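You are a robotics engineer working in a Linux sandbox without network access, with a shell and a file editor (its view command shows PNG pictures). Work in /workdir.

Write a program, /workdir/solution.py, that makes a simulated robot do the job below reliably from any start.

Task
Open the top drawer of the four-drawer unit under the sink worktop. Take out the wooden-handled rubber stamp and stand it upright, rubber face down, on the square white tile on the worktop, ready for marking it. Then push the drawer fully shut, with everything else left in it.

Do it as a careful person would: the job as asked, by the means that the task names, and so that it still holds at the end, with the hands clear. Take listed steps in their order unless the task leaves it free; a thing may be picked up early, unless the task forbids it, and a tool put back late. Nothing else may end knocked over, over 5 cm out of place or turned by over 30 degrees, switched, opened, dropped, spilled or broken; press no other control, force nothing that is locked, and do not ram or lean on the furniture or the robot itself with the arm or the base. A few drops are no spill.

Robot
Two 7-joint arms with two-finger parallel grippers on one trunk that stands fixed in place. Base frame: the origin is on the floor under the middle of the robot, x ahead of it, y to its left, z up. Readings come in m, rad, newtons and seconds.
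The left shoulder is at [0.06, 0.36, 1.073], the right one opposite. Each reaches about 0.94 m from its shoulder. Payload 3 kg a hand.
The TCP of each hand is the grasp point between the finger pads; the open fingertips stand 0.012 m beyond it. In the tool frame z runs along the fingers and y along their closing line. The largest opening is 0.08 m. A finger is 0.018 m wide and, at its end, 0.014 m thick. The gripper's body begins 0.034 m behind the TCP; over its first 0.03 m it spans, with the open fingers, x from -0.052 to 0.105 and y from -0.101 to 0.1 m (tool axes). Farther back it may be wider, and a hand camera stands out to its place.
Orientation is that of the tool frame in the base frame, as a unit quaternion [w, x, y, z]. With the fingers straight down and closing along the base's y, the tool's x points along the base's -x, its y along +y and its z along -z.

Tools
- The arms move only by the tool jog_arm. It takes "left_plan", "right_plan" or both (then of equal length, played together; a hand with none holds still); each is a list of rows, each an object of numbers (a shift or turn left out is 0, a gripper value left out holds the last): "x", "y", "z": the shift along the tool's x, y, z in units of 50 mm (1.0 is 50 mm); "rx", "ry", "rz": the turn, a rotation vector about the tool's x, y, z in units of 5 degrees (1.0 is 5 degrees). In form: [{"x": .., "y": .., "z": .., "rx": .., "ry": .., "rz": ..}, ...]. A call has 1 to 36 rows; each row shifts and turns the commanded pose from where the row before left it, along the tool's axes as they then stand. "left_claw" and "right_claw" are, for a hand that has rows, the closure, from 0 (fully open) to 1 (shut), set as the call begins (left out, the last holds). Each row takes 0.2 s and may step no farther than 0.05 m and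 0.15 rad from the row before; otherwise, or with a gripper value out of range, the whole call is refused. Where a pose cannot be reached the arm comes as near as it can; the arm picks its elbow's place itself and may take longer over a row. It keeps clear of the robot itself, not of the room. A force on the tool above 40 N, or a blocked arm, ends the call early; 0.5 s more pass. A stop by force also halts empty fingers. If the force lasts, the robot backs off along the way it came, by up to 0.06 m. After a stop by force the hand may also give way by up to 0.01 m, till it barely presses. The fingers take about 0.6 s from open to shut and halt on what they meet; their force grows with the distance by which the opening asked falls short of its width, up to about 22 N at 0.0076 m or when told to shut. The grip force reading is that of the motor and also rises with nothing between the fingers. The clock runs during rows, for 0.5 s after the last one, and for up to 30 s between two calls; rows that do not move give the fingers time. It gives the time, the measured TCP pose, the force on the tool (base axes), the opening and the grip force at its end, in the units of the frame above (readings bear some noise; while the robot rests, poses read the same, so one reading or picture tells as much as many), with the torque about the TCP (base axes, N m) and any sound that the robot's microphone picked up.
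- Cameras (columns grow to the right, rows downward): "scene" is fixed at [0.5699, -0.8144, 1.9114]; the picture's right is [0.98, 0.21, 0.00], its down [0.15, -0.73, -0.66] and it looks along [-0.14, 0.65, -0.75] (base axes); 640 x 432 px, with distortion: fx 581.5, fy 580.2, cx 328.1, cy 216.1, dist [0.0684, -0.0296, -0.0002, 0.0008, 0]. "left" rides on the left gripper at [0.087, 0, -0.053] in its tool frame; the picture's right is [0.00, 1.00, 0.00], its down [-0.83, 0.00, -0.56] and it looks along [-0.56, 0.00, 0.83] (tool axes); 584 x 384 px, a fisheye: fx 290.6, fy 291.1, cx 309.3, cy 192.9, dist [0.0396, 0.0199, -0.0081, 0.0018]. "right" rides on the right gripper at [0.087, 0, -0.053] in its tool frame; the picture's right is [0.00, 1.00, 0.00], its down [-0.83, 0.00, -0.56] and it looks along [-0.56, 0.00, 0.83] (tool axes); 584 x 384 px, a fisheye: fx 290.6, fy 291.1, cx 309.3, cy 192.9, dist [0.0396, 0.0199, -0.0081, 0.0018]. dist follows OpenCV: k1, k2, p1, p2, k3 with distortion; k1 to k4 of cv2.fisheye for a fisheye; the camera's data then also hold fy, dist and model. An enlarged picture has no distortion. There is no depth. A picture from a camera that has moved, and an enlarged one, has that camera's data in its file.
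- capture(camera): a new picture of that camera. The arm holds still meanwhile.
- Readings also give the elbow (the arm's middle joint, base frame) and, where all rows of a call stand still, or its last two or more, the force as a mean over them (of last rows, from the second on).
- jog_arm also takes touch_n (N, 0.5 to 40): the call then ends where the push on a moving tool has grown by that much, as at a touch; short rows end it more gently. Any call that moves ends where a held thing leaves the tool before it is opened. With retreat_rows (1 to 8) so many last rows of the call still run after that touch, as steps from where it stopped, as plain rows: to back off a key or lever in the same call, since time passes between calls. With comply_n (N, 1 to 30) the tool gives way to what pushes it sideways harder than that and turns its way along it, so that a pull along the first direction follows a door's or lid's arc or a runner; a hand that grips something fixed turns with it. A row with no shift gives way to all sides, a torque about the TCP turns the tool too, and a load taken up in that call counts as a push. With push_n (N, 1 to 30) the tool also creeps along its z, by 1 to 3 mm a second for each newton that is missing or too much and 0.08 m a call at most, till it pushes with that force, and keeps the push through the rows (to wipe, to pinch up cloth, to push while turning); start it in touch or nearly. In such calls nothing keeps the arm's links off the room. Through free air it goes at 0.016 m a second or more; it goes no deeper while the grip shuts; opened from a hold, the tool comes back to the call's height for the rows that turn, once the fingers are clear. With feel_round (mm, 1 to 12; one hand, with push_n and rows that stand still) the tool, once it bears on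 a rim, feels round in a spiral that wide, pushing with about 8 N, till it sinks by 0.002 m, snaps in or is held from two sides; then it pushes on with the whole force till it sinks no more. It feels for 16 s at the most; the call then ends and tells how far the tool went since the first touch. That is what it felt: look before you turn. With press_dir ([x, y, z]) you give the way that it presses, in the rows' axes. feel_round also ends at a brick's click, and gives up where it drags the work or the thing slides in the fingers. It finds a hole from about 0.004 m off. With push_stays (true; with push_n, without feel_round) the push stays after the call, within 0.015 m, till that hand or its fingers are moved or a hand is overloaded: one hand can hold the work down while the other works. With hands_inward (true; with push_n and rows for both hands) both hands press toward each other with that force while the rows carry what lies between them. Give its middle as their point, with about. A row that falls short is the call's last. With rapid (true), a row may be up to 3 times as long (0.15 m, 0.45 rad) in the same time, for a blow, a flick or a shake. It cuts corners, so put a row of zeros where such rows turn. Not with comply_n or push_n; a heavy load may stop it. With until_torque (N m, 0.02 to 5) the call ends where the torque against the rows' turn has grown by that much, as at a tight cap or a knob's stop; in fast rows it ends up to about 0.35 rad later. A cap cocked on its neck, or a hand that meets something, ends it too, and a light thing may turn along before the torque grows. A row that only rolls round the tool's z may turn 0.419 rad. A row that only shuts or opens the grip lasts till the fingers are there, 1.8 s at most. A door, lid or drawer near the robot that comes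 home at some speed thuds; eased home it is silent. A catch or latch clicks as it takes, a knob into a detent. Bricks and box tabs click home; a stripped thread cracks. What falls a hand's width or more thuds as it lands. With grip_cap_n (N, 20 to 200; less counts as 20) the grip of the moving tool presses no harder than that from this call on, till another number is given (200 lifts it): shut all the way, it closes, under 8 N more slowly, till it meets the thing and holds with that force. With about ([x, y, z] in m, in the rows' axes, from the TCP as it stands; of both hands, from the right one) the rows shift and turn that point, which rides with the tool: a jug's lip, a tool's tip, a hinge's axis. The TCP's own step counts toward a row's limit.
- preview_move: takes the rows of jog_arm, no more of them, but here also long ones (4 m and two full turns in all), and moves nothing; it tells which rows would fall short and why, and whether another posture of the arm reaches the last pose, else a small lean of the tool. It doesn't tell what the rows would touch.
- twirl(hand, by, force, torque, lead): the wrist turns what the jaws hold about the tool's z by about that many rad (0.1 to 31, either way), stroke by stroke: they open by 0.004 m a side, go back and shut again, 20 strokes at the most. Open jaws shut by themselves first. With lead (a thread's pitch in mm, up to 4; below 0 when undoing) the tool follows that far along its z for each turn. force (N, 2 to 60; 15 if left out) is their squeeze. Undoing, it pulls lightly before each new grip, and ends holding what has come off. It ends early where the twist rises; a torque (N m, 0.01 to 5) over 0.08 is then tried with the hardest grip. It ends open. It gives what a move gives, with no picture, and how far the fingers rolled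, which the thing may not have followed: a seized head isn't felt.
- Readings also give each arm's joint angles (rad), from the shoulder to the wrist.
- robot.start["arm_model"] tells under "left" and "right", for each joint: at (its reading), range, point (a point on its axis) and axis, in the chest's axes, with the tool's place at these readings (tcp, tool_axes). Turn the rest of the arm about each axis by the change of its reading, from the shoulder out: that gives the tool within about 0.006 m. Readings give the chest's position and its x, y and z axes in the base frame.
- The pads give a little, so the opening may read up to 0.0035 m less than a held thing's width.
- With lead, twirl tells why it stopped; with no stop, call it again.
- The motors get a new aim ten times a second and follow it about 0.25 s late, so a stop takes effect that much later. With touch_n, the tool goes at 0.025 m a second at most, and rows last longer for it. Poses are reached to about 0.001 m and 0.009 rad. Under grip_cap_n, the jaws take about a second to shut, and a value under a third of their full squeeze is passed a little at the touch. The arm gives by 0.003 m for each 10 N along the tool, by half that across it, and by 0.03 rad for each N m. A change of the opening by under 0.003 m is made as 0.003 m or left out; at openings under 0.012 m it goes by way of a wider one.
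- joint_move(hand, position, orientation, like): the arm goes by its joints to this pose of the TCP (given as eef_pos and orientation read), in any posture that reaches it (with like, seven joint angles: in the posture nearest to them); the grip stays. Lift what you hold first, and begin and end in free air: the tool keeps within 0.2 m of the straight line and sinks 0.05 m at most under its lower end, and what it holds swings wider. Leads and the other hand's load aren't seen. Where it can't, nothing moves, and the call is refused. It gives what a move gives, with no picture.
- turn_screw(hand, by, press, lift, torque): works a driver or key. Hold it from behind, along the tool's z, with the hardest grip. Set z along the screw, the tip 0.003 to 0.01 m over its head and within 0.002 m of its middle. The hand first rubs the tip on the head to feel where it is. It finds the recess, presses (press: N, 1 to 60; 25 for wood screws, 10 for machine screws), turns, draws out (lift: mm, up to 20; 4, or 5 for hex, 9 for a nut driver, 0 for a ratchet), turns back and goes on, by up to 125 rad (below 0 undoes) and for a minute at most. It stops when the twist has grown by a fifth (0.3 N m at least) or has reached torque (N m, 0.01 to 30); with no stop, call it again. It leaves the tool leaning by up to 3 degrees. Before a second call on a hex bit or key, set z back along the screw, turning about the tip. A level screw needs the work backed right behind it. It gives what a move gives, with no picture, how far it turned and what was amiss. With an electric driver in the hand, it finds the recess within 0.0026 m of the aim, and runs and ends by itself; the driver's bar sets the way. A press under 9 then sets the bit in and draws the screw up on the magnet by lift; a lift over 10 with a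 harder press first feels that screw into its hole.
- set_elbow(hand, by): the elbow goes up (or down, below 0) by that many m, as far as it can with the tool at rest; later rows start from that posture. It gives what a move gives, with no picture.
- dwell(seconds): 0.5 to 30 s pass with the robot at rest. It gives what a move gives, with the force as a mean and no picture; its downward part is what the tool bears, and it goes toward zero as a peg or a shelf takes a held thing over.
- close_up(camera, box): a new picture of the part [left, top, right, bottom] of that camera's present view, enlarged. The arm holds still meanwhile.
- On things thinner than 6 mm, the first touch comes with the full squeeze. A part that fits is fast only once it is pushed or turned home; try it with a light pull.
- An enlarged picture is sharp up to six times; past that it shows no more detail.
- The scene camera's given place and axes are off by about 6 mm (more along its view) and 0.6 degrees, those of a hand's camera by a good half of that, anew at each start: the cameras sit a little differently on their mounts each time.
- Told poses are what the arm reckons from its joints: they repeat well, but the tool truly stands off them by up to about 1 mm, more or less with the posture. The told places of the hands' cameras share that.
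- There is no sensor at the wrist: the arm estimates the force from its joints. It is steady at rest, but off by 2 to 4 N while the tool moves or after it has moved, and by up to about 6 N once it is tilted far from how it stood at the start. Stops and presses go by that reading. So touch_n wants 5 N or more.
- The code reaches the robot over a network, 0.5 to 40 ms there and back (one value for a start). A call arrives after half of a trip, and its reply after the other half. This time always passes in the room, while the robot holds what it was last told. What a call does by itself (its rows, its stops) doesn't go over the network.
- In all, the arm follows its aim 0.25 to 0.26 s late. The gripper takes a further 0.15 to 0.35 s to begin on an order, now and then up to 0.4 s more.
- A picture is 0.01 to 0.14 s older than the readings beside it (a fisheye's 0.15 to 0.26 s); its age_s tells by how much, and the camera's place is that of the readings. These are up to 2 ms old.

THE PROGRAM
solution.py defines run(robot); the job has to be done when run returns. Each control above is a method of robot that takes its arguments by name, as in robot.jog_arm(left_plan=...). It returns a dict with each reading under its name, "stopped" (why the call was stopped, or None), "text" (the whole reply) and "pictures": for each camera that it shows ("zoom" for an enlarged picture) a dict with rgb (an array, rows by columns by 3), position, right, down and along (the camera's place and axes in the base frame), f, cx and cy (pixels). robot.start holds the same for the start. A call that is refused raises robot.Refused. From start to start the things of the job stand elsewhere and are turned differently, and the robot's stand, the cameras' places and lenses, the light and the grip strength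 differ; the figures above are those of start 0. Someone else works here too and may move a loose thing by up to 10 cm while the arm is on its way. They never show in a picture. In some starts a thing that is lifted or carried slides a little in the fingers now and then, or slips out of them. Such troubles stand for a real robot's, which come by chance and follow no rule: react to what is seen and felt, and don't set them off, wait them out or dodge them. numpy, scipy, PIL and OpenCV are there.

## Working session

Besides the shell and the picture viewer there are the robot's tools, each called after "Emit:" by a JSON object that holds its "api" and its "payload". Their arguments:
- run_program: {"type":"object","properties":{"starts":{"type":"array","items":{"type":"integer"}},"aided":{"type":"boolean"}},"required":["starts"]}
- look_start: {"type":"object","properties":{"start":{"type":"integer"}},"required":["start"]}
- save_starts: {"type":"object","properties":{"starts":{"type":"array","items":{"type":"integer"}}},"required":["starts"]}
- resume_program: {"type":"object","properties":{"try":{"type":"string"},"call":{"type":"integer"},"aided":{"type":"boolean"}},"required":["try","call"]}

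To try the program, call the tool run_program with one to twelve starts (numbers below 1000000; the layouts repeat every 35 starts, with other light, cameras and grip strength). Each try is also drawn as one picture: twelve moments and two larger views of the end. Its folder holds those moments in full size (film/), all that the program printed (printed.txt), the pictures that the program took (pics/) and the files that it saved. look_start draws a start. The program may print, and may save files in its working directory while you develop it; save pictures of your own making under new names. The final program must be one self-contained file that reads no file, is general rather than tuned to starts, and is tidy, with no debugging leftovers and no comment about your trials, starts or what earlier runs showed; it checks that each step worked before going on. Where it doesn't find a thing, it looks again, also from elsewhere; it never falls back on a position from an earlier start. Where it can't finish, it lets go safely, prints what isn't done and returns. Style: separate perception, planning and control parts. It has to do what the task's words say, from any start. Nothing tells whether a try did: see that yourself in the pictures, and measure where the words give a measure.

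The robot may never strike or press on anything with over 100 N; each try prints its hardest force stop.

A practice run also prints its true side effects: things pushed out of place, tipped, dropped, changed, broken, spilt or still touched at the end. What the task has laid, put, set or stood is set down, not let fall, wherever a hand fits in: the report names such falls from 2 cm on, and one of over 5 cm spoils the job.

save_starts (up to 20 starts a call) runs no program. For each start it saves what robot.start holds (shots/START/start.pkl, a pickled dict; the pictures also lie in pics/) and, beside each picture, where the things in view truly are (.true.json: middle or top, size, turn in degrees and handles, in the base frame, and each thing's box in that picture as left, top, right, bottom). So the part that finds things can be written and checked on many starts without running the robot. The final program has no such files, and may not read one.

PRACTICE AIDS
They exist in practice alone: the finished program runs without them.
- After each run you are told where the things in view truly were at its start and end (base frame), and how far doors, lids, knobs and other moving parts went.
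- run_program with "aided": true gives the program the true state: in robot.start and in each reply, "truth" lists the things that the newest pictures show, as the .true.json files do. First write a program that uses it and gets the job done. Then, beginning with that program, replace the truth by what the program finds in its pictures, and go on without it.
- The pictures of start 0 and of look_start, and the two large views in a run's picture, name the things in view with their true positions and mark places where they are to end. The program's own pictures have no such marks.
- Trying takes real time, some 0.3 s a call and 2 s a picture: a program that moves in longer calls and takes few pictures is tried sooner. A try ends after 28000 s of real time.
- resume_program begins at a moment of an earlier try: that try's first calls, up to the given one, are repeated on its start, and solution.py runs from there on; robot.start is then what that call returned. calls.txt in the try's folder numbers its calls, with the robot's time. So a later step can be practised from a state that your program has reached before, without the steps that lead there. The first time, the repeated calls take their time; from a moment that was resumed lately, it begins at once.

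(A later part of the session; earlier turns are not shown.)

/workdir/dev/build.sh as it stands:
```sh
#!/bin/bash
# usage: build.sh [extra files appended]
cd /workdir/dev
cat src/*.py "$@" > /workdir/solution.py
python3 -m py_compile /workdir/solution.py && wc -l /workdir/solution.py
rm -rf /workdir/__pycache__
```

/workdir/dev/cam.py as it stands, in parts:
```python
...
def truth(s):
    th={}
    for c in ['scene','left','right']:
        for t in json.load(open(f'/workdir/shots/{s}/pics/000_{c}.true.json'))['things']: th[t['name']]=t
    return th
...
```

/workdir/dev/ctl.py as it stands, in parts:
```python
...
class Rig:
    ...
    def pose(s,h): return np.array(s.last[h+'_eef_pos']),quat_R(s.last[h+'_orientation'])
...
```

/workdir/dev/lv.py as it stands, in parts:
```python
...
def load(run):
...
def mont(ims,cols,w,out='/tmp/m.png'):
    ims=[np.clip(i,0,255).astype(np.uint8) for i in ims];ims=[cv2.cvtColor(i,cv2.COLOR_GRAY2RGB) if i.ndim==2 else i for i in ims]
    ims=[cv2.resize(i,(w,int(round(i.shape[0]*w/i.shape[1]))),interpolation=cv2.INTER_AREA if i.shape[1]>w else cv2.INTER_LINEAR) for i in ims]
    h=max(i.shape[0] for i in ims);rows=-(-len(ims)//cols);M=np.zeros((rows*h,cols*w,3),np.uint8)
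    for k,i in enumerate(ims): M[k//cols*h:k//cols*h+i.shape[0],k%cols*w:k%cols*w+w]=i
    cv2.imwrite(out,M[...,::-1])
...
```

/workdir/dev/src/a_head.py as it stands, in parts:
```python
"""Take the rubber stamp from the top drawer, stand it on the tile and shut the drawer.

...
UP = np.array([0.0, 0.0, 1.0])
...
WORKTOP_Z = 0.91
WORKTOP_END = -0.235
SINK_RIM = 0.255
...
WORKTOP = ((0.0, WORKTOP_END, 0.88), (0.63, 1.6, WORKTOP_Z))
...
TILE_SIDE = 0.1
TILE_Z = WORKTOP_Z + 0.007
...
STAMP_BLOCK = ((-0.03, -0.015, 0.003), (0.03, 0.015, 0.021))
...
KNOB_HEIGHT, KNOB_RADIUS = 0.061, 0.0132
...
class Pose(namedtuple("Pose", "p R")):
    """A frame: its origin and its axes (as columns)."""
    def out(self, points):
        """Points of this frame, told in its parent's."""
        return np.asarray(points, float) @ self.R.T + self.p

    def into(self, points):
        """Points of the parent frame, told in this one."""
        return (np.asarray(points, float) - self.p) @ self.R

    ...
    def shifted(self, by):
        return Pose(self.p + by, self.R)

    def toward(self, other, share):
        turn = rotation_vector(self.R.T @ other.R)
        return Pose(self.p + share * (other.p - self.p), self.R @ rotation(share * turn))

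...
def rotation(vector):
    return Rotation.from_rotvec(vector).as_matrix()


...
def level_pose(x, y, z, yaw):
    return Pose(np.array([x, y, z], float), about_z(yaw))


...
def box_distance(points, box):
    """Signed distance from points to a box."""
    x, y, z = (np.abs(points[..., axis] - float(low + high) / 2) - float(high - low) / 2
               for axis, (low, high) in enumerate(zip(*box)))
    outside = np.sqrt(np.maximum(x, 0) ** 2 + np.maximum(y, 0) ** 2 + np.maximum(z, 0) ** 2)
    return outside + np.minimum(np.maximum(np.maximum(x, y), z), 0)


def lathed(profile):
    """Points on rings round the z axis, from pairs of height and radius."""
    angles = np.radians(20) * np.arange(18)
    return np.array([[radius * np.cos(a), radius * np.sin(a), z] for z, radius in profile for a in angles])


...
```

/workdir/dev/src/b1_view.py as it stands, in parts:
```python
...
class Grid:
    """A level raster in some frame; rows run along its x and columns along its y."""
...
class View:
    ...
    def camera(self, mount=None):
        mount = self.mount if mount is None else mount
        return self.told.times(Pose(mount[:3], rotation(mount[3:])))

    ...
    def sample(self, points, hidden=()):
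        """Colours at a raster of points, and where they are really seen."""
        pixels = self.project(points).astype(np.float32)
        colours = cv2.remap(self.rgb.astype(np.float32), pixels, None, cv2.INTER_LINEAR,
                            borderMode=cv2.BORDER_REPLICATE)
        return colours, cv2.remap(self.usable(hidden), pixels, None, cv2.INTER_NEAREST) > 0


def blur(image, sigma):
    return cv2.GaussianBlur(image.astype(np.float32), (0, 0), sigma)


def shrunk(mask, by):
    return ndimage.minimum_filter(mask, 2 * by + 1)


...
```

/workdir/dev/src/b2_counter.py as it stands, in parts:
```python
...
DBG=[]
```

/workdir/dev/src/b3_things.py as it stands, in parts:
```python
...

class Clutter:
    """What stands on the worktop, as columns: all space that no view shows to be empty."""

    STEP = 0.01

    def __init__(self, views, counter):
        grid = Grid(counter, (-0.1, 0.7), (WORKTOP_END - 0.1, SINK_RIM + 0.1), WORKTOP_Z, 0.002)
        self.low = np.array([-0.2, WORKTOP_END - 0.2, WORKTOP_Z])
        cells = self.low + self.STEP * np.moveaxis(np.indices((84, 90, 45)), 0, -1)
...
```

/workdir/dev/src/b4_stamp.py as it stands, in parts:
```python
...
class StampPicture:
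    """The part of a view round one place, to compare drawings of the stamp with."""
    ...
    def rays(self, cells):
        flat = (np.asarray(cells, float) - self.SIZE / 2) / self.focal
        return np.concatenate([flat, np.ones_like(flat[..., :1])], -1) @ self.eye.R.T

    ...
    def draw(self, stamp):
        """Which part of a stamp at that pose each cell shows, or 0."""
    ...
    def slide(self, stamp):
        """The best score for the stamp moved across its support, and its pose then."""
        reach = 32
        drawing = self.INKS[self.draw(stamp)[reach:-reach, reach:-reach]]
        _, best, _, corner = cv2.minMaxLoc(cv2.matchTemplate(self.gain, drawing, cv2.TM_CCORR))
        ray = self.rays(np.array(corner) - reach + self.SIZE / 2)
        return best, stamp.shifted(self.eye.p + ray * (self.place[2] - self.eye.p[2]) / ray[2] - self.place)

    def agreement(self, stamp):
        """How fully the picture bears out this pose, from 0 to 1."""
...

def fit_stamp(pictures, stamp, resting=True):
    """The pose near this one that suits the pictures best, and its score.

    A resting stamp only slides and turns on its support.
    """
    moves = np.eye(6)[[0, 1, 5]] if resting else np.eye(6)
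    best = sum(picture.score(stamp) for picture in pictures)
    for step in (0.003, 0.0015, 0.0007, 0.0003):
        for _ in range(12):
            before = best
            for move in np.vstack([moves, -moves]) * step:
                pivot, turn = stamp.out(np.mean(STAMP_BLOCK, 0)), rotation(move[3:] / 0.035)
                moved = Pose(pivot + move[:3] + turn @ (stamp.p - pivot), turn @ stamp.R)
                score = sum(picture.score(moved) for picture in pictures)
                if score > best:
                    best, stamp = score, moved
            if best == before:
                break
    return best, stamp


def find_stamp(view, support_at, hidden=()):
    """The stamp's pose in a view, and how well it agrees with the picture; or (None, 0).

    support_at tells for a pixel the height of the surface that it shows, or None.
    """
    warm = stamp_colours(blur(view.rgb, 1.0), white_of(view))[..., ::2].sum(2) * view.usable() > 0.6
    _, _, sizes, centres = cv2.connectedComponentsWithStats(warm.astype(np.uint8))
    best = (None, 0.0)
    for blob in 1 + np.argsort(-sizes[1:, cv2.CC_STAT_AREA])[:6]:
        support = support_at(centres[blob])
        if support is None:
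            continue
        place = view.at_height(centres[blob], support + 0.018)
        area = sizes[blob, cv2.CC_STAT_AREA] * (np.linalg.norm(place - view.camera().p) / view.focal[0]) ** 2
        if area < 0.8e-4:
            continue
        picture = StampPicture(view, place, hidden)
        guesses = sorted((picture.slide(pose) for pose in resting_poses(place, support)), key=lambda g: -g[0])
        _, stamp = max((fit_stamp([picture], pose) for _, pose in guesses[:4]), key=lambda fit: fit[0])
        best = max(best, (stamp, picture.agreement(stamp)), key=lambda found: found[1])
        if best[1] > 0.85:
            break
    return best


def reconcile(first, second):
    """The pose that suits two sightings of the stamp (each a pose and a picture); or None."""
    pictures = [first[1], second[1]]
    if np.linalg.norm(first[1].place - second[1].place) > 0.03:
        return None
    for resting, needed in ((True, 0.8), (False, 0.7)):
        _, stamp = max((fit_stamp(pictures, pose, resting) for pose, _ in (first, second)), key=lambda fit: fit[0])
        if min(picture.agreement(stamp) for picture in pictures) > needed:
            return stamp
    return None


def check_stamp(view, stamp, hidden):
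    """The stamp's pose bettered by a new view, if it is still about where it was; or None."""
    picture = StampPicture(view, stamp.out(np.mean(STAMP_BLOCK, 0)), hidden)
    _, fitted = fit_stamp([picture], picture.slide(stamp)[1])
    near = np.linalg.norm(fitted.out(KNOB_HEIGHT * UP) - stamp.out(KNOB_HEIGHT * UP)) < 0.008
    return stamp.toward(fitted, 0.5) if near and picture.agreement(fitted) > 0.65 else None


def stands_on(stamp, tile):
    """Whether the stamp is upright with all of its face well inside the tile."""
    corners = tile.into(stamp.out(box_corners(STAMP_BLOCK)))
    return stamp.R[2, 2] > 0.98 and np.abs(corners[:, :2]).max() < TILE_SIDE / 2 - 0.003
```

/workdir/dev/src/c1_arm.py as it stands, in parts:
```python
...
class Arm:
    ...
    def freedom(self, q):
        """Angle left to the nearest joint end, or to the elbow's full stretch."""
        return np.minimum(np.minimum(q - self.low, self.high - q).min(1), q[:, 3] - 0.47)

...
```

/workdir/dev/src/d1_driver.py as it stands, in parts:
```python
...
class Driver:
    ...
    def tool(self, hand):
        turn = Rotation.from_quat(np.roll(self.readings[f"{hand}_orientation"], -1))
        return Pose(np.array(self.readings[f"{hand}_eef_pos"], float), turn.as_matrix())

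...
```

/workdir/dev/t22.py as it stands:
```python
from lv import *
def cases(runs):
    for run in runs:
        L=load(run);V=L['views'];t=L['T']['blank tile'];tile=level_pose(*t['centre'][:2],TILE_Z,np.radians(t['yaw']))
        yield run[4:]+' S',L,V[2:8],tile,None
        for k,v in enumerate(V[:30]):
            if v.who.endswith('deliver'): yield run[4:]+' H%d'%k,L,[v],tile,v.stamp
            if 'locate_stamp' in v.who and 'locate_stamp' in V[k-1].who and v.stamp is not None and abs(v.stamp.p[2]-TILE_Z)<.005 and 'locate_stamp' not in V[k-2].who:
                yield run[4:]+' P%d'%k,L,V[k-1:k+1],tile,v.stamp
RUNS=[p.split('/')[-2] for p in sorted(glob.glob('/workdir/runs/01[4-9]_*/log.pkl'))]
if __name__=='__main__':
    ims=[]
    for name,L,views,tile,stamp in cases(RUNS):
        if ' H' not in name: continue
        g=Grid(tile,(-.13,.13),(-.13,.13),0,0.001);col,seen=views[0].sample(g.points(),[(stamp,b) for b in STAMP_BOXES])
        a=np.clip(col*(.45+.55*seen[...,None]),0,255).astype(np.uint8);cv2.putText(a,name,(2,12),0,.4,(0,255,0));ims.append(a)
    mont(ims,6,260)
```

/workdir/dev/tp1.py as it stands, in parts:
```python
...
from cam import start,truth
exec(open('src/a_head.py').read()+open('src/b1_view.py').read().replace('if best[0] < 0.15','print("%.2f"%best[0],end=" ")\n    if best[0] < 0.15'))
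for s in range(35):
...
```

View /tmp/m1.png

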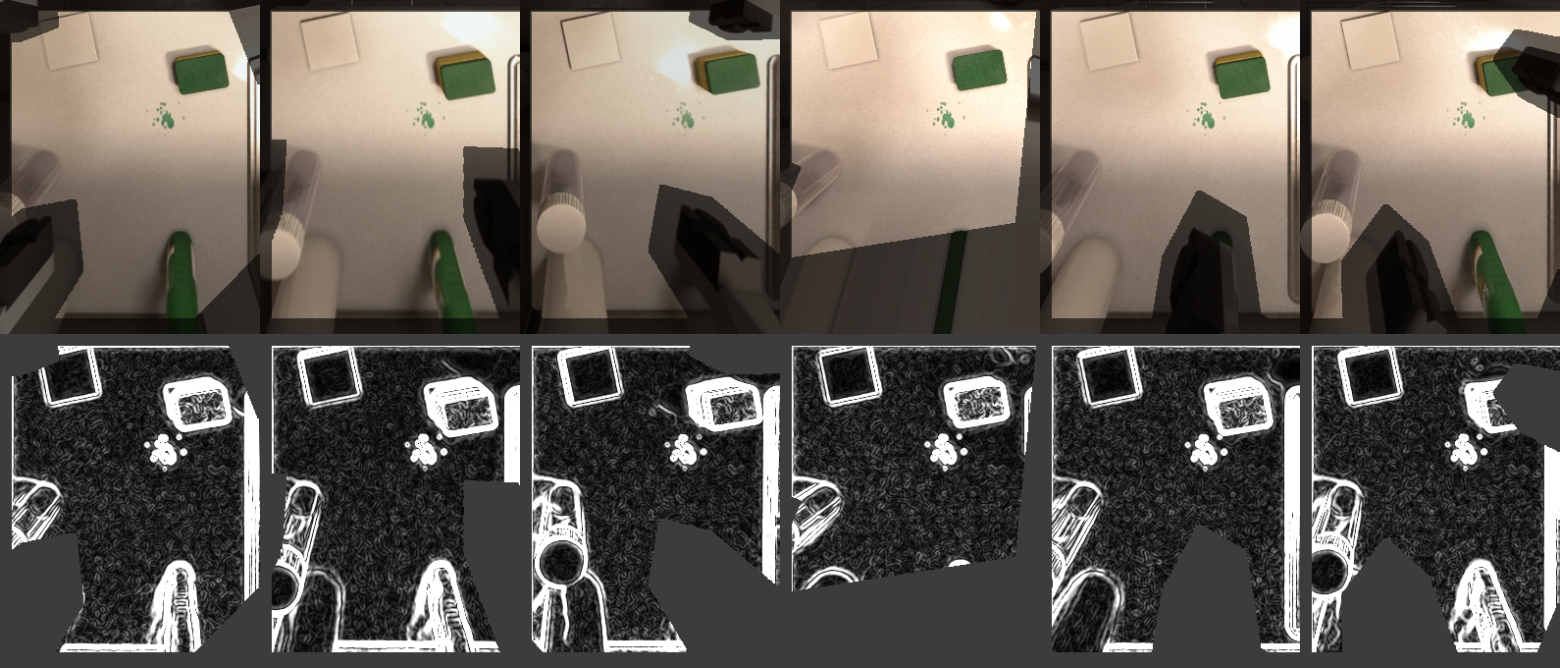

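View /tmp/m.png

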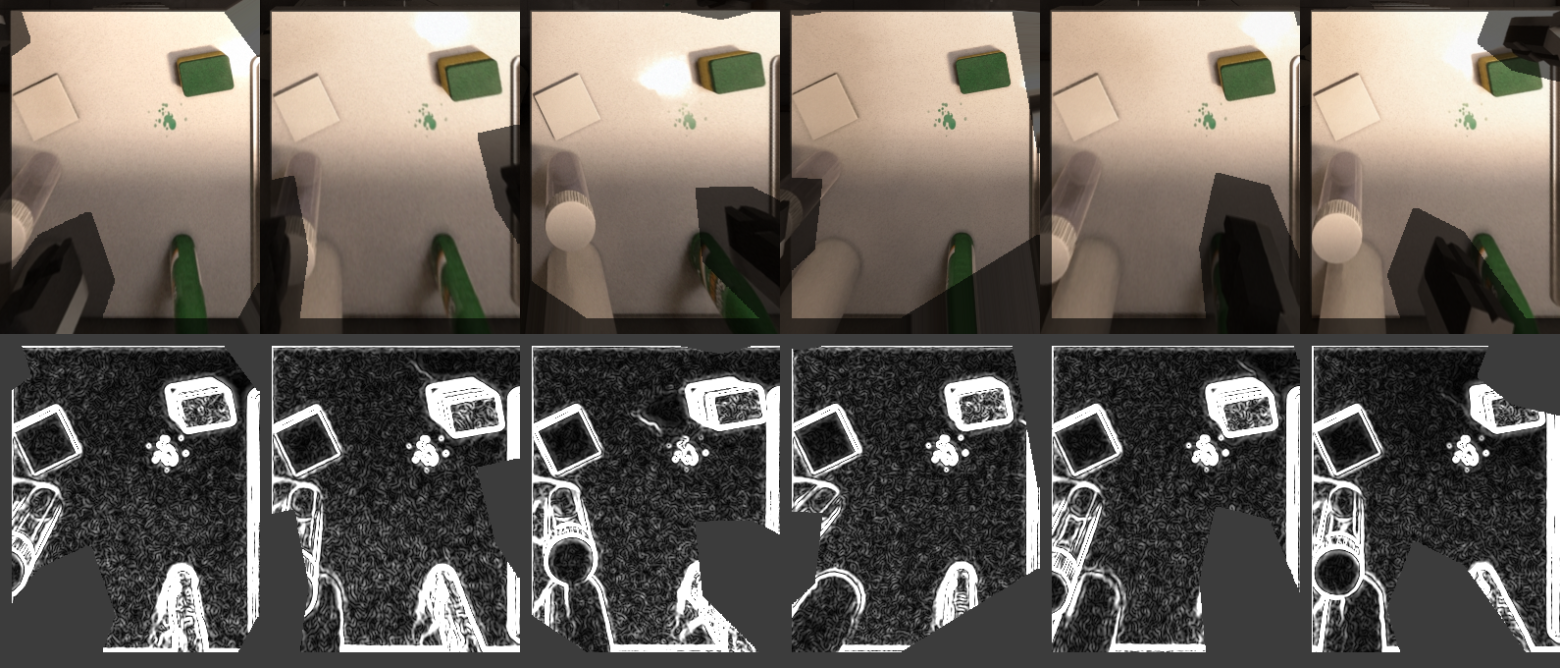

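```bash
cd /workdir/dev && python3 - <<'E'
p='src/b3_things.py';s=open(p).read()
a=s.index('class Clutter:')
s=s[:a]+'''def bare_worktop(view, grid, tile):
    """Where a view shows the worktop itself or the tile: no outline parts it from the front edge."""
    points = grid.points()
    local = grid.frame.into(points)
    colours, seen = view.sample(points)
    seen &= box_distance(local, WORKTOP) < 1e-6
    slope = np.dstack(np.gradient(blur(np.log(colours.mean(2) + 10), 1.2)))
    slope -= blur(np.clip(slope, -0.02, 0.02), 4)
    smooth = (np.linalg.norm(slope, axis=2) < 0.011) & (colours.min(2) > 0.45 * colours.max(2))
    known_flat = (np.abs(tile.into(points)[..., :2]).max(2) < TILE_SIDE / 2 + 0.015) | (local[..., 0] < 0.015)
    patches, _ = ndimage.label(shrunk(seen & (smooth | known_flat), 4))
    bare = np.isin(patches, patches[(local[..., 0] < 0.03) & (patches > 0)])
    return ndimage.binary_dilation(bare, np.ones((3, 3)), 4 + 3) & seen


class Clutter:
    """What stands on the worktop, as columns: all space that no view shows to be empty."""

    STEP = 0.01

    def __init__(self, views, counter, tile):
        grid = Grid(counter, (-0.1, 0.7), (WORKTOP_END - 0.1, SINK_RIM + 0.1), WORKTOP_Z, 0.002)
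        self.low = np.array([-0.2, WORKTOP_END - 0.2, WORKTOP_Z])
        cells = self.low + self.STEP * np.moveaxis(np.indices((84, 90, 45)), 0, -1)
        empty = box_distance(cells * [1, 1, 0], ((0.01, WORKTOP_END + 0.01, -1), (0.62, SINK_RIM - 0.01, 1))) > 0
        for view in views:
            eye = counter.into(view.camera().p)
            below = cells[..., 2] < eye[2] - 0.05
            ground = eye + (cells[below] - eye) * (eye[2] - WORKTOP_Z) / (eye[2] - cells[below][:, 2:])
            index = (ground[:, :2] - [grid.x[0], grid.y[0]]) / grid.step
            empty[below] |= ndimage.map_coordinates(bare_worktop(view, grid, tile), index.T, order=0)
        filled = np.cumprod(~empty, axis=2).astype(bool)
        self.height = self.STEP * filled.sum(2)
        filled[..., 0] = False
        self.distances = ndimage.distance_transform_edt(~filled) * self.STEP

    def distance(self, local):
        """Distance from points of the counter frame to the clutter."""
        index = np.moveaxis((local - self.low) / self.STEP, -1, 0)
        return ndimage.map_coordinates(self.distances, index, order=1, cval=1.0) - self.STEP / 2


'''
open(p,'w').write(s)
E
cat > t26.py <<'E'
from t22 import *
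ims=[];b=[]
runs=sys.argv[1:] or RUNS
TRUE=((.318,-.163,.037,1.013),(.478,.117,.025,1.1),(.518,-.145,.055,1.14),(.118,.157,.035,.942))
for run in runs:
    L=load(run);V=L['views'][2:8];c=L['counter'];t=L['T']['blank tile'];tile=level_pose(*t['centre'][:2],TILE_Z,np.radians(t['yaw']));cl=Clutter(V,c,tile)
    g=Grid(c,(-0.02,0.63),(-0.26,0.28),WORKTOP_Z,0.002)
    loc=g.local(*np.indices(g.shape));ix=np.round((loc[...,:2]-cl.low[:2])/cl.STEP).astype(int);h=cl.height[ix[...,0],ix[...,1]]
    m=cv2.applyColorMap(np.clip(h/0.3*255,0,255).astype(np.uint8),cv2.COLORMAP_TURBO)[...,::-1].copy()
    o=[]
    for x,y,r,z in TRUE:
        cv2.circle(m,(int((y+.26)/.002),int((x+.02)/.002)),int(r/.002),(255,255,255),1)
        pts=lathed([(z,r),((z+.91)/2,r)])+[x,y,0];o.append(round(1000*cl.distance(pts).max()))
    q=c.into(tile.out([[-.05,-.05,0],[.05,-.05,0],[.05,.05,0],[-.05,.05,0]]));cv2.polylines(m,[((q[:,1::-1]+[.26,.02])/.002).astype(np.int32)],True,(255,255,255))
    cv2.putText(m,run,(2,12),0,.4,(0,255,0));b.append(m);print(run,o,end='; ')
mont(b,6,250)
E
./build.sh && python3 t26.py
```

```text
1627 /workdir/solution.py
014_start0 [23, 7, 119, 6]; 014_start13 [16, 7, 111, 7]; 014_start2 [16, 12, 11, 7]; 014_start3 [23, 7, 87, 6]; 014_start4 [13, 4, 12, 6]; 014_start5 [13, 7, 9, 6]; 014_start6 [46, 4, 112, 6]; 014_start8 [23, 5, 107, 2]; 015_start0 [23, 7, 119, 7]; 015_start10 [13, 4, 107, 1]; 015_start11 [13, 4, 3, 1]; 015_start12 [23, 4, 119, 7]; 015_start14 [23, 7, 6, 6]; 015_start15 [13, 2, 3, 6]; 015_start16 [14, 7, 170, 0]; 015_start17 [13, 4, 16, 6]; 015_start18 [13, 4, 15, 1]; 015_start7 [19, 4, 9, 2]; 
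```

View /tmp/m.png

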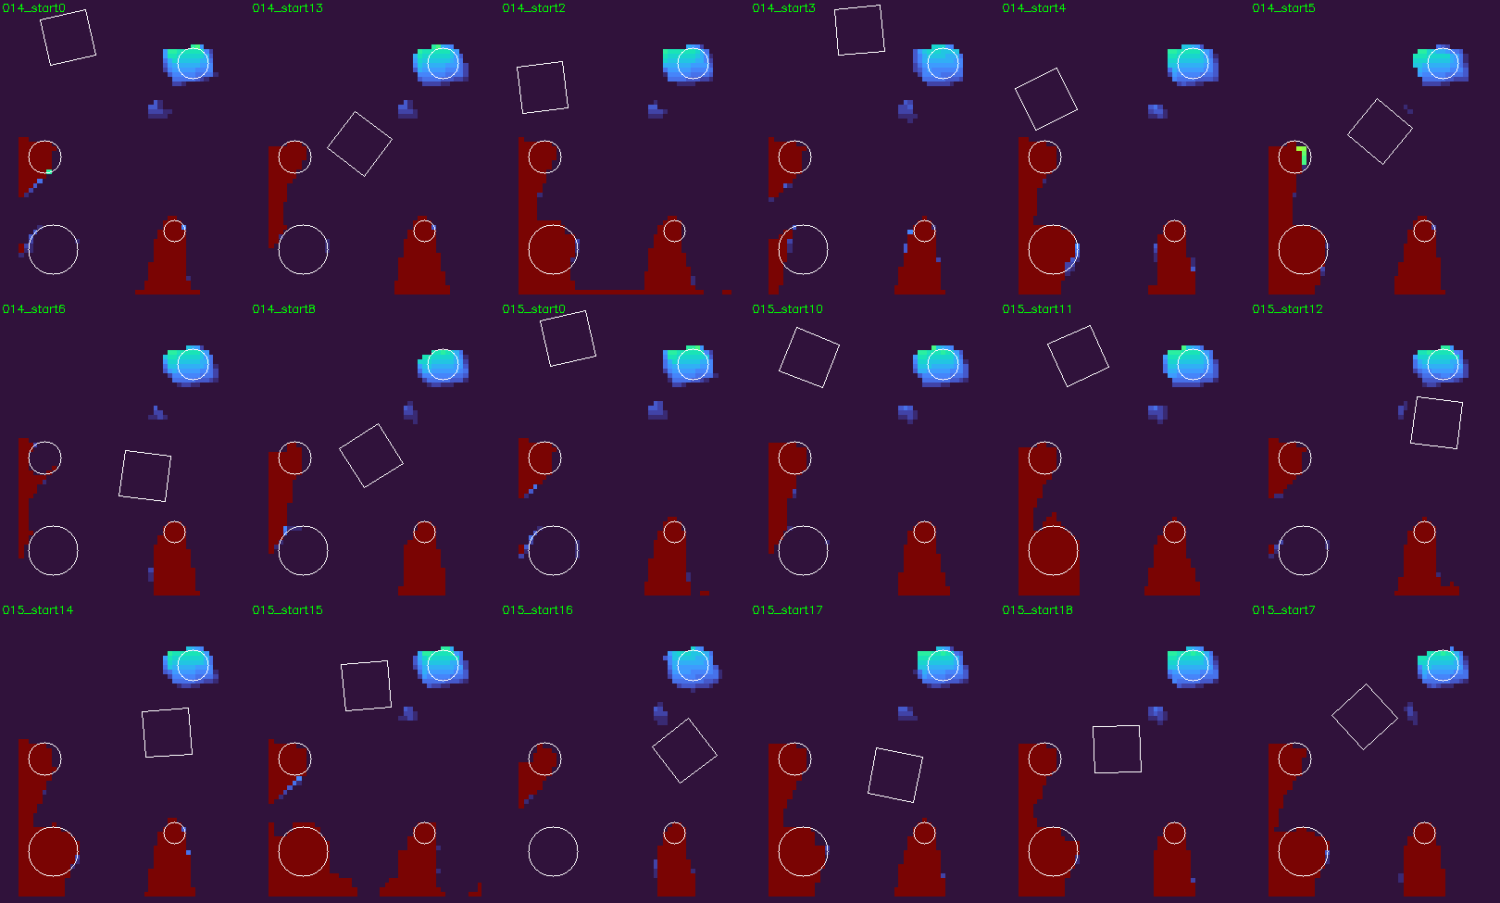

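```bash
cd /workdir/dev && python3 -c "
from cam import truth
T=truth(5)
for n,t in T.items(): print(n,{k:v for k,v in t.items() if k!='box'})
" | cut -c1-260; cat > t29.py <<'E'
from t22 import *
import lv,inspect
src=open('src/b3_things.py').read();src=src[src.index('def bare_worktop'):src.index('class Clutter')]
TRUE=((.318,-.163,.033,1.013),(.518,-.145,.055,1.14))
Ls=[load(r) for r in RUNS]
for th,sh,back in eval(sys.argv[1]):
    exec(src.replace('0.011',str(th)).replace('), 4))','), %d))'%sh).replace('4 + 3',str(sh+back)),lv.__dict__)
    o=[];vol=[]
    for L in Ls:
        V=L['views'][2:8];c=L['counter'];t=L['T']['blank tile'];tile=level_pose(*t['centre'][:2],TILE_Z,np.radians(t['yaw']));cl=Clutter(V,c,tile)
        o.append([round(1000*cl.distance(lathed([(z,r),((z+.91)/2,r)])+[x,y,0]).max()) for x,y,r,z in TRUE])
        h=cl.height[21:46,21:68];vol.append(round((h*(h>.015)).sum()*100))
    print(th,sh,back,*np.array(o).T.tolist(),vol,flush=True)
E
for a in "[(.011,4,1),(.009,4,1)]" "[(.011,8,1),(.009,8,1)]" "[(.008,6,2),(.01,11,2)]"; do OMP_NUM_THREADS=1 python3 t29.py "$a" & done; wait
```

```text
top worktop drawer {'name': 'top worktop drawer', 'centre': [0.771, -0.256, 0.788], 'handles': [[0.597, -0.082, 0.805]], 'moves': 'slides', 'axis': [-0.71, 0.71, 0.0], 'now': 0.0, 'shut_open': [0.0, 0.475]}
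blank tile {'name': 'blank tile', 'centre': [0.799, -0.252, 0.913], 'size': [0.1, 0.1, 0.007], 'yaw': -175.0, 'tilt': 0, 'foot_top_z': [0.91, 0.917]}
storage jar lid {'name': 'storage jar lid', 'centre': [0.706, -0.423, 1.004], 'size': [0.073, 0.072, 0.017], 'yaw': -135.0, 'tilt': 0, 'foot_top_z': [0.996, 1.013]}
storage jar {'name': 'storage jar', 'centre': [0.706, -0.423, 0.96], 'size': [0.072, 0.072, 0.1], 'yaw': -135.0, 'tilt': 0, 'foot_top_z': [0.91, 1.01]}
sponge {'name': 'sponge', 'centre': [0.791, -0.055, 0.926], 'corners': [[0.74, -0.074, 0.927], [0.789, -0.109, 0.913], [0.841, -0.036, 0.913], [0.792, -0.001, 0.913]], 'top_z': 0.942}
water spray trigger {'name': 'water spray trigger', 'centre': [0.995, -0.316, 1.09], 'handles': [[0.99, -0.311, 1.085]], 'moves': 'turns', 'axis': [-0.71, -0.71, 0.0], 'pivot': [0.998, -0.319, 1.113], 'now': -0.0, 'shut_open': [0.0, 20.0]}
kitchen roll {'name': 'kitchen roll', 'centre': [0.861, -0.55, 1.025], 'size': [0.112, 0.112, 0.23], 'yaw': 135.0, 'tilt': 0, 'foot_top_z': [0.91, 1.14]}
0.008 6 2 [5, 8, 9, 9, 6, 6, 6, 9, 8, 5, 4, 9, 6, 0, 7, 5, 4, 4] [3, 91, -1, 3, -3, -1, 9, 9, 3, 0, -1, 3, -1, -5, 20, -1, 7, 2] [1238, 1613, 1617, 639, 1580, 1596, 1056, 776, 736, 1447, 2017, 926, 634, 1553, 1015, 1005, 806, 647]
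0.011 4 1 [9, 9, 9, 9, 6, 6, 37, 13, 9, 9, 8, 15, 9, 9, 9, 9, 9, 9] [107, 92, 7, 81, 11, 6, 94, 103, 97, 102, -1, 103, 0, -1, 99, 10, 7, 7] [677, 669, 607, 582, 687, 634, 652, 589, 693, 698, 701, 634, 604, 670, 589, 646, 697, 631]
0.011 8 1 [8, 9, 9, 4, 6, 6, 9, 9, 8, 9, 5, 9, 9, 6, 6, 9, 9, 4] [96, 90, 3, 8, 0, 6, 10, 12, 5, 102, -1, 6, 0, -3, 89, -1, 7, 7] [1054, 1621, 1598, 647, 1714, 1835, 1605, 1260, 1248, 1486, 1805, 1104, 845, 894, 1166, 1022, 1402, 1148]
0.01 11 2 [9, 9, 9, 9, 6, 9, 9, 9, 9, 9, 6, 9, 9, 4, 9, 9, 9, 9] [9, 91, -1, 10, -1, 6, 9, 12, 9, 7, -1, 9, 2, -5, 21, -1, 7, 6] [1397, 1688, 1769, 892, 1670, 1715, 1703, 1350, 1372, 1650, 2097, 1251, 1461, 10929, 1252, 1502, 1511, 1396]
0.009 4 1 [9, 9, 9, 9, 6, 6, 11, 9, 5, 5, 5, 9, 6, 4, 5, 9, 5, 4] [9, 90, -1, 3, -1, -1, 92, 103, 11, 102, -1, 13, -1, -5, 85, -1, 7, -1] [718, 708, 634, 625, 727, 644, 661, 616, 724, 744, 771, 650, 614, 717, 618, 662, 718, 633]
0.009 8 1 [5, 5, 9, 4, 6, 5, 9, 4, 5, 5, 0, 9, 6, -5, 5, 6, 5, 4] [4, 90, -1, 3, -2, -1, 9, 10, -1, -1, -1, -1, -1, -5, 18, -1, 7, -1] [1493, 1762, 2031, 731, 1921, 1842, 1660, 1333, 1495, 1913, 2566, 1169, 1251, 3095, 1179, 1297, 1413, 1163]
```

```bash
cd /workdir/dev && cat > t30.py <<'E'
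from t22 import *
for run in RUNS:
    L=load(run);V=L['views'][2:8];c=L['counter'];o=[]
    grid = Grid(c, (0.0, 0.6), (WORKTOP_END, SINK_RIM), WORKTOP_Z, 0.002)
    for v in V:
        colours,seen=v.sample(grid.points())
        slope = np.dstack(np.gradient(blur(np.log(colours.mean(2) + 10), 1.2)))
        slope -= blur(np.clip(slope, -0.02, 0.02), 4)
        o.append(round(1e4*np.median(np.linalg.norm(slope,axis=2)[seen])))
    print(run,o,end=';')
E
python3 t30.py
```

```text
014_start0 [33, 31, 31, 32, 32, 34];014_start13 [37, 37, 36, 31, 30, 33];014_start2 [34, 30, 31, 36, 34, 34];014_start3 [28, 25, 28, 33, 31, 32];014_start4 [37, 39, 38, 35, 34, 31];014_start5 [26, 25, 27, 33, 33, 30];014_start6 [39, 38, 34, 26, 23, 27];014_start8 [36, 35, 36, 23, 23, 21];015_start0 [32, 30, 32, 31, 32, 34];015_start10 [41, 41, 41, 31, 33, 33];015_start11 [37, 36, 37, 45, 48, 48];015_start12 [33, 33, 31, 31, 31, 31];015_start14 [32, 29, 33, 34, 35, 35];015_start15 [45, 44, 47, 40, 43, 42];015_start16 [26, 23, 27, 27, 25, 26];015_start17 [31, 28, 31, 36, 35, 34];015_start18 [36, 35, 35, 29, 31, 33];015_start7 [35, 35, 36, 27, 24, 27];
```

```bash
cd /workdir/dev && python3 - <<'E'
p='src/b3_things.py';s=open(p).read()
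s=s.replace('''    slope -= blur(np.clip(slope, -0.02, 0.02), 4)
    smooth = (np.linalg.norm(slope, axis=2) < 0.011) & (colours.min(2) > 0.45 * colours.max(2))
''','''    steepness = np.linalg.norm(slope - blur(np.clip(slope, -0.02, 0.02), 4), axis=2)
    grain = np.median(steepness[seen]) if seen.any() else 0.0
    smooth = (steepness < np.clip(3.1 * grain, 0.007, 0.025)) & (colours.min(2) > 0.45 * colours.max(2))
''')
open(p,'w').write(s)
E
./build.sh; sed -i "s/src.replace('0.011',str(th))/src.replace('3.1',str(th))/" t29.py
for a in "[(2.8,4,1),(3.1,4,1)]" "[(2.8,6,1),(3.1,6,1)]" "[(2.5,4,1),(2.5,3,1)]"; do OMP_NUM_THREADS=1 python3 t29.py "$a" & done; wait
```

```text
1628 /workdir/solution.py
2.5 4 1 [9, 9, 9, 9, 6, 4, 6, 6, 5, 8, 8, 9, 6, 9, 4, 9, 5, 4] [9, 90, -1, 3, -1, -1, 3, 2, 9, -1, 0, 7, -1, 7, 14, -1, 7, -1] [745, 693, 633, 653, 703, 677, 701, 659, 747, 709, 700, 668, 621, 664, 728, 661, 731, 662]
2.8 6 1 [8, 5, 9, 4, 6, 4, 6, 6, 8, 9, 9, 9, 9, 9, 4, 9, 6, 4] [6, 90, 5, 3, -1, -1, 6, 3, 6, 7, 7, 6, -1, 7, 20, -1, 7, -1] [888, 1069, 929, 651, 1018, 1416, 1116, 688, 760, 915, 748, 969, 637, 706, 1022, 671, 748, 678]
2.8 4 1 [9, 9, 9, 9, 6, 5, 6, 6, 9, 9, 11, 11, 9, 9, 4, 9, 9, 9] [11, 90, 5, 3, 5, -1, 12, 5, 11, 102, 9, 13, -1, 81, 85, 10, 7, -1] [698, 672, 618, 623, 690, 641, 670, 651, 717, 692, 689, 641, 609, 653, 674, 651, 702, 648]
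2.5 3 1 [9, 9, 9, 9, 6, 4, 6, 9, 9, 8, 8, 9, 6, 9, 4, 9, 6, 4] [11, 90, 11, 3, 5, -1, 9, 2, 11, 102, 9, 9, -1, 9, 16, -1, 7, -1] [691, 678, 623, 630, 677, 639, 693, 653, 693, 690, 687, 643, 612, 639, 681, 645, 707, 654]
3.1 6 1 [8, 5, 9, 4, 6, 5, 6, 6, 8, 9, 9, 15, 9, 9, 5, 9, 6, 6] [94, 90, 5, 3, 105, -1, 6, 10, 9, 102, 9, 9, 6, 11, 21, 2, 7, -1] [730, 1029, 693, 627, 996, 745, 936, 675, 743, 899, 741, 665, 630, 695, 832, 667, 746, 658]
3.1 4 1 [9, 9, 9, 9, 6, 6, 6, 6, 9, 9, 11, 15, 9, 9, 5, 9, 9, 9] [107, 90, 11, 3, 105, 6, 89, 10, 97, 102, 105, 103, 6, 99, 85, 98, 7, 6] [685, 669, 605, 602, 684, 633, 654, 638, 700, 686, 686, 638, 605, 642, 624, 646, 699, 630]
```

```bash
cd /workdir/dev && sed -i 's/np.clip(3.1 \* grain, 0.007, 0.025)/np.clip(2.5 * grain, 0.006, 0.025)/; s/np.ones((3, 3)), 4 + 3) & seen/np.ones((3, 3)), 5) \& seen/; s/order=1, cval=1.0) - self.STEP \/ 2/order=1, cval=1.0) - self.STEP/' src/b3_things.py && ./build.sh && cat > t31.py <<'E'
from t22 import *
ims=[]
for run in RUNS:
    L=load(run)
    for k,v in enumerate(L['views']):
        if not v.who.endswith('deliver'): continue
        p=StampPicture(v,v.stamp.out([0,0,.03]))
        col,_=v.sample(p.eye.p+p.rays(np.dstack(np.indices((p.SIZE,)*2)[::-1])))
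        col=np.clip(col*(.5+.5*p.seen[...,None]),0,255).astype(np.uint8)
        d=p.draw(v.stamp);e=(ndimage.maximum_filter(d,2)!=ndimage.minimum_filter(d,2));col[e]=(0,255,0)
        t=[t for t in v.truth or [] if t['name']=='rubber stamp']
        cv2.putText(col,'%s %.2f'%(run[9:],p.agreement(v.stamp)),(2,12),0,.4,(0,255,255));ims.append(col)
        if t: print(run,t[0].get('tilt'),(1000*(v.stamp.out([0,0,.037])-t[0]['centre'])).round(1),end='; ')
mont(ims,6,250)
E
python3 t31.py
```

```text
1628 /workdir/solution.py
014_start13 1 [-1.5 -0.3  0.5]; 014_start2 1 [ 0.6  1.  -3.8]; 014_start3 2 [ 2.6  0.6 -0.3]; 014_start4 0 [-0.8  0.2  1.7]; 014_start5 4 [-3.   0.9 -1.6]; 014_start6 0 [-0.6  0.1 -1.9]; 014_start8 10 [-1.1 -1.4 -3.2]; 015_start0 1 [-1.  -2.2  0.7]; 015_start10 8 [ 2.7  1.5 -2. ]; 015_start11 1 [ 0.1 -0.5  0.4]; 015_start12 0 [-0.5  0.6 -0.8]; 015_start14 1 [-2.5  0.4  0.8]; 015_start15 1 [-0.   0.7 -3.1]; 015_start16 4 [-0.4 -0.  -0.9]; 015_start17 0 [-0.2  1.7  0.3]; 015_start18 1 [0.1 0.5 1.4]; 015_start7 0 [ 2.1  1.  -0.5]; 
```

View /tmp/m.png

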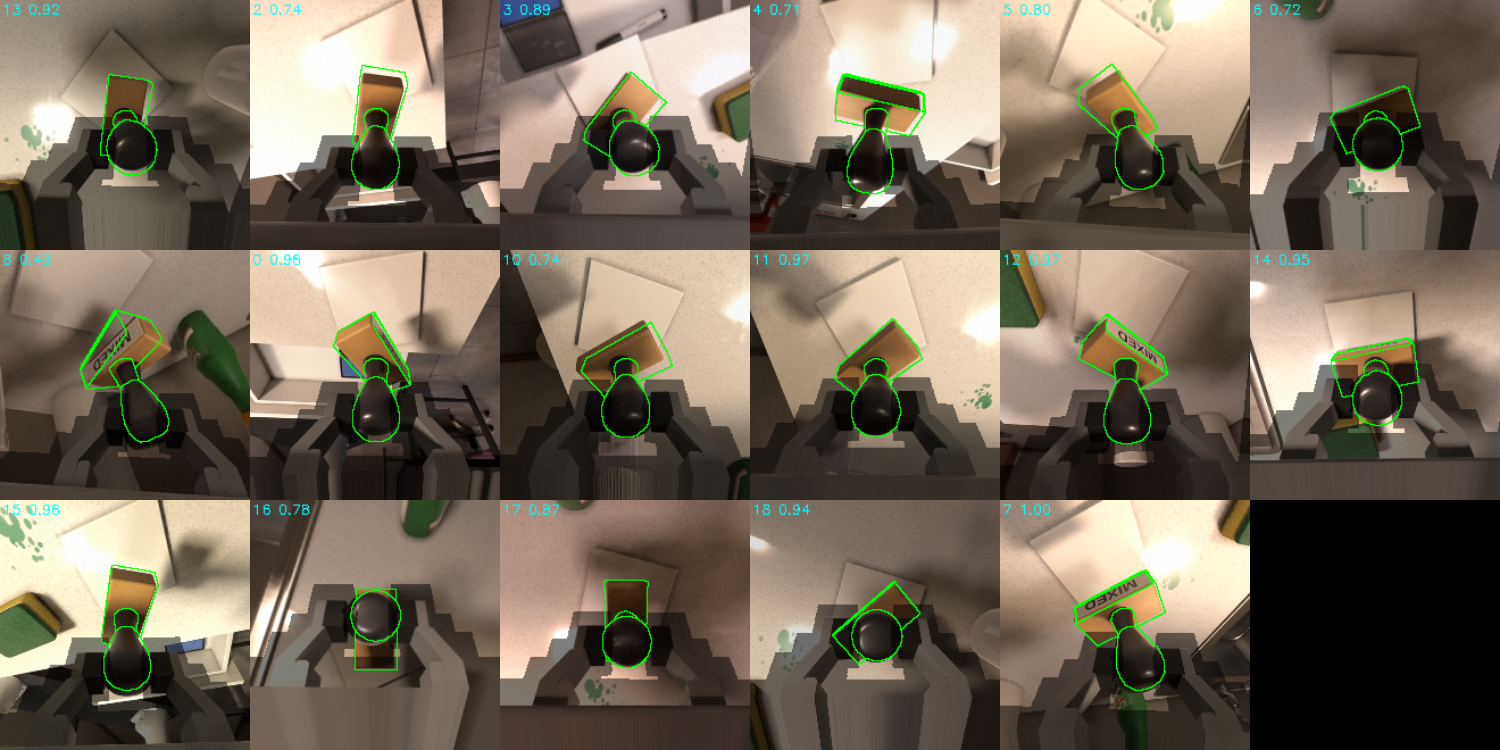

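```bash
cd /workdir/dev && python3 - <<'E'
p='src/b4_stamp.py';s=open(p).read()
old=s[s.index('def fit_stamp'):s.index('def find_stamp')]
new='''# The stamp's freedom in a fit: which of the three shifts and three turns, and about what point.
RESTING = ((0, 1, 5), np.mean(STAMP_BLOCK, 0))
LEANING = ((0, 1, 2, 3, 4, 5), np.mean(STAMP_BLOCK, 0))
GRIPPED = ((3, 4, 5), KNOB_HEIGHT * UP)


def fit_stamp(pictures, stamp, freedom=RESTING):
    """The score of the pose near this one that suits the pictures best, and that pose."""
    moves = np.eye(6)[list(freedom[0])]
    best = sum(picture.score(stamp) for picture in pictures)
    for step in (0.003, 0.0015, 0.0007, 0.0003):
        for _ in range(12):
            before = best
            for move in np.vstack([moves, -moves]) * step:
                moved = stamp.turned(move[3:] / 0.035, freedom[1]).shifted(move[:3])
                score = sum(picture.score(moved) for picture in pictures)
                if score > best:
                    best, stamp = score, moved
            if best == before:
                break
    return best, stamp


def best_fit(pictures, guesses, freedom=RESTING):
    return max((fit_stamp(pictures, guess, freedom) for guess in guesses), key=lambda fit: fit[0])[1]


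'''
s=s.replace(old,new)
s=s.replace("_, stamp = max((fit_stamp([picture], pose) for _, pose in guesses[:4]), key=lambda fit: fit[0])","stamp = best_fit([picture], [pose for _, pose in guesses[:4]])")
s=s.replace('''    for resting, needed in ((True, 0.8), (False, 0.7)):
        _, stamp = max((fit_stamp(pictures, pose, resting) for pose, _ in (first, second)), key=lambda fit: fit[0])
''','''    for freedom, needed in ((RESTING, 0.8), (LEANING, 0.7)):
        stamp = best_fit(pictures, [first[0], second[0]], freedom)
''')
s=s.replace("_, fitted = fit_stamp([picture], picture.slide(stamp)[1])","fitted = best_fit([picture], [picture.slide(stamp)[1]])")
s=s.replace('''def stands_on''','''def check_held(view, stamp):
    """The pose of the held stamp: as given, unless the view shows it swung in the fingers."""
    picture = StampPicture(view, stamp.out(KNOB_HEIGHT * UP))
    swung = [stamp.turned(angle * view.tool.R[:, 1], KNOB_HEIGHT * UP) for angle in np.arange(-1.5, 1.6, 0.15)]
    fitted = best_fit([picture], [stamp, *sorted(swung, key=picture.score)[-2:]], GRIPPED)
    DBG.append((picture.agreement(stamp), picture.agreement(fitted), np.degrees(np.arccos(min(fitted.R[:, 2] @ stamp.R[:, 2], 1)))))
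    sure = picture.agreement(fitted) > max(0.7, picture.agreement(stamp) + 0.15)
    return fitted if sure and fitted.R[:, 2] @ stamp.R[:, 2] < np.cos(0.14) else stamp


def stands_on''')
open(p,'w').write(s)
p='src/a_head.py';s=open(p).read()
s=s.replace('''    def toward(self''','''    def turned(self, by, about):
        """Turned by a rotation vector of the parent frame, about one of its own points."""
        pivot, turn = self.out(about), rotation(by)
        return Pose(pivot + turn @ (self.p - pivot), turn @ self.R)

    def toward(self''')
open(p,'w').write(s)
E
./build.sh; cat > t32.py <<'E'
from t22 import *
for run in RUNS:
    L=load(run)
    for k,v in enumerate(L['views']):
        if not v.who.endswith('deliver'): continue
        t=[t for t in v.truth or [] if t['name']=='rubber stamp'];o=[]
        for a in (0,.5,-.5,1.0,-1.0):
            s=v.stamp.turned(a*v.tool.R[:,1],KNOB_HEIGHT*UP);r=check_held(v,s)
            o.append('%.2f>%.2f %.0f%s'%(*DBG[-1][:2],np.degrees(np.arccos(min(r.R[2,2],1))),'*' if r is not s else ''))
        print(run[9:],t[0].get('tilt'),'%.0f'%DBG[-5][2],*o,sep=' | ')
E
python3 t32.py
```

```text
1649 /workdir/solution.py
13 | 1 | 1 | 0.92>0.96 0 | 0.25>0.95 1* | 0.23>0.97 1* | 0.01>0.97 1* | 0.00>0.95 1*
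2 | 1 | 7 | 0.74>0.74 0 | 0.26>0.74 8* | 0.51>0.74 7* | 0.12>0.74 7* | 0.12>0.74 7*
3 | 2 | 2 | 0.90>0.95 0 | 0.17>0.96 2* | 0.12>0.95 3* | 0.00>0.95 3* | 0.00>0.96 2*
4 | 0 | 9 | 0.69>0.61 0 | 0.46>0.68 28 | 0.17>0.68 28 | 0.00>0.68 57 | 0.10>0.68 57
5 | 4 | 7 | 0.79>0.98 0 | 0.25>0.97 8* | 0.29>0.98 8* | 0.11>0.98 8* | 0.12>0.98 7*
6 | 0 | 4 | 0.70>0.79 0 | 0.16>0.79 4* | 0.00>0.79 3* | 0.09>0.79 3* | 0.00>0.79 4*
8 | 10 | 12 | 0.49>0.93 12* | 0.19>0.94 12* | 0.41>0.94 11* | 0.37>0.93 12* | 0.06>0.94 12*
0 | 1 | 2 | 0.97>1.00 1 | 0.35>0.99 3* | 0.22>0.99 2* | 0.20>0.99 2* | 0.09>1.00 2*
10 | 8 | 6 | 0.75>0.96 0 | 0.25>0.96 6* | 0.18>0.96 6* | 0.04>0.96 6* | 0.03>0.96 6*
11 | 1 | 2 | 0.98>0.96 0 | 0.18>0.97 2* | 0.21>0.97 2* | 0.03>0.97 2* | 0.00>0.97 2*
12 | 0 | 1 | 0.97>0.99 0 | 0.26>0.98 2* | 0.21>0.99 1* | 0.05>0.99 1* | 0.06>0.97 3*
14 | 1 | 4 | 0.95>0.95 0 | 0.31>0.94 4* | 0.01>0.94 4* | 0.00>0.94 4* | 0.01>0.94 4*
15 | 1 | 3 | 0.96>0.97 0 | 0.34>0.97 3* | 0.44>0.98 4* | 0.17>0.98 4* | 0.11>0.97 3*
16 | 4 | 0 | 0.81>0.81 0 | 0.05>0.89 9* | 0.41>0.83 3* | 0.00>0.83 3* | 0.15>0.88 8*
17 | 0 | 2 | 0.84>0.88 0 | 0.29>0.85 4* | 0.12>0.88 1* | 0.09>0.88 3* | 0.00>0.86 1*
18 | 1 | 3 | 0.95>0.96 0 | 0.13>0.96 3* | 0.00>0.96 2* | 0.00>0.96 2* | 0.00>0.96 2*
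7 | 0 | 1 | 0.99>1.00 0 | 0.26>1.00 3* | 0.17>1.00 2* | 0.00>1.00 2* | 0.01>1.00 2*
```

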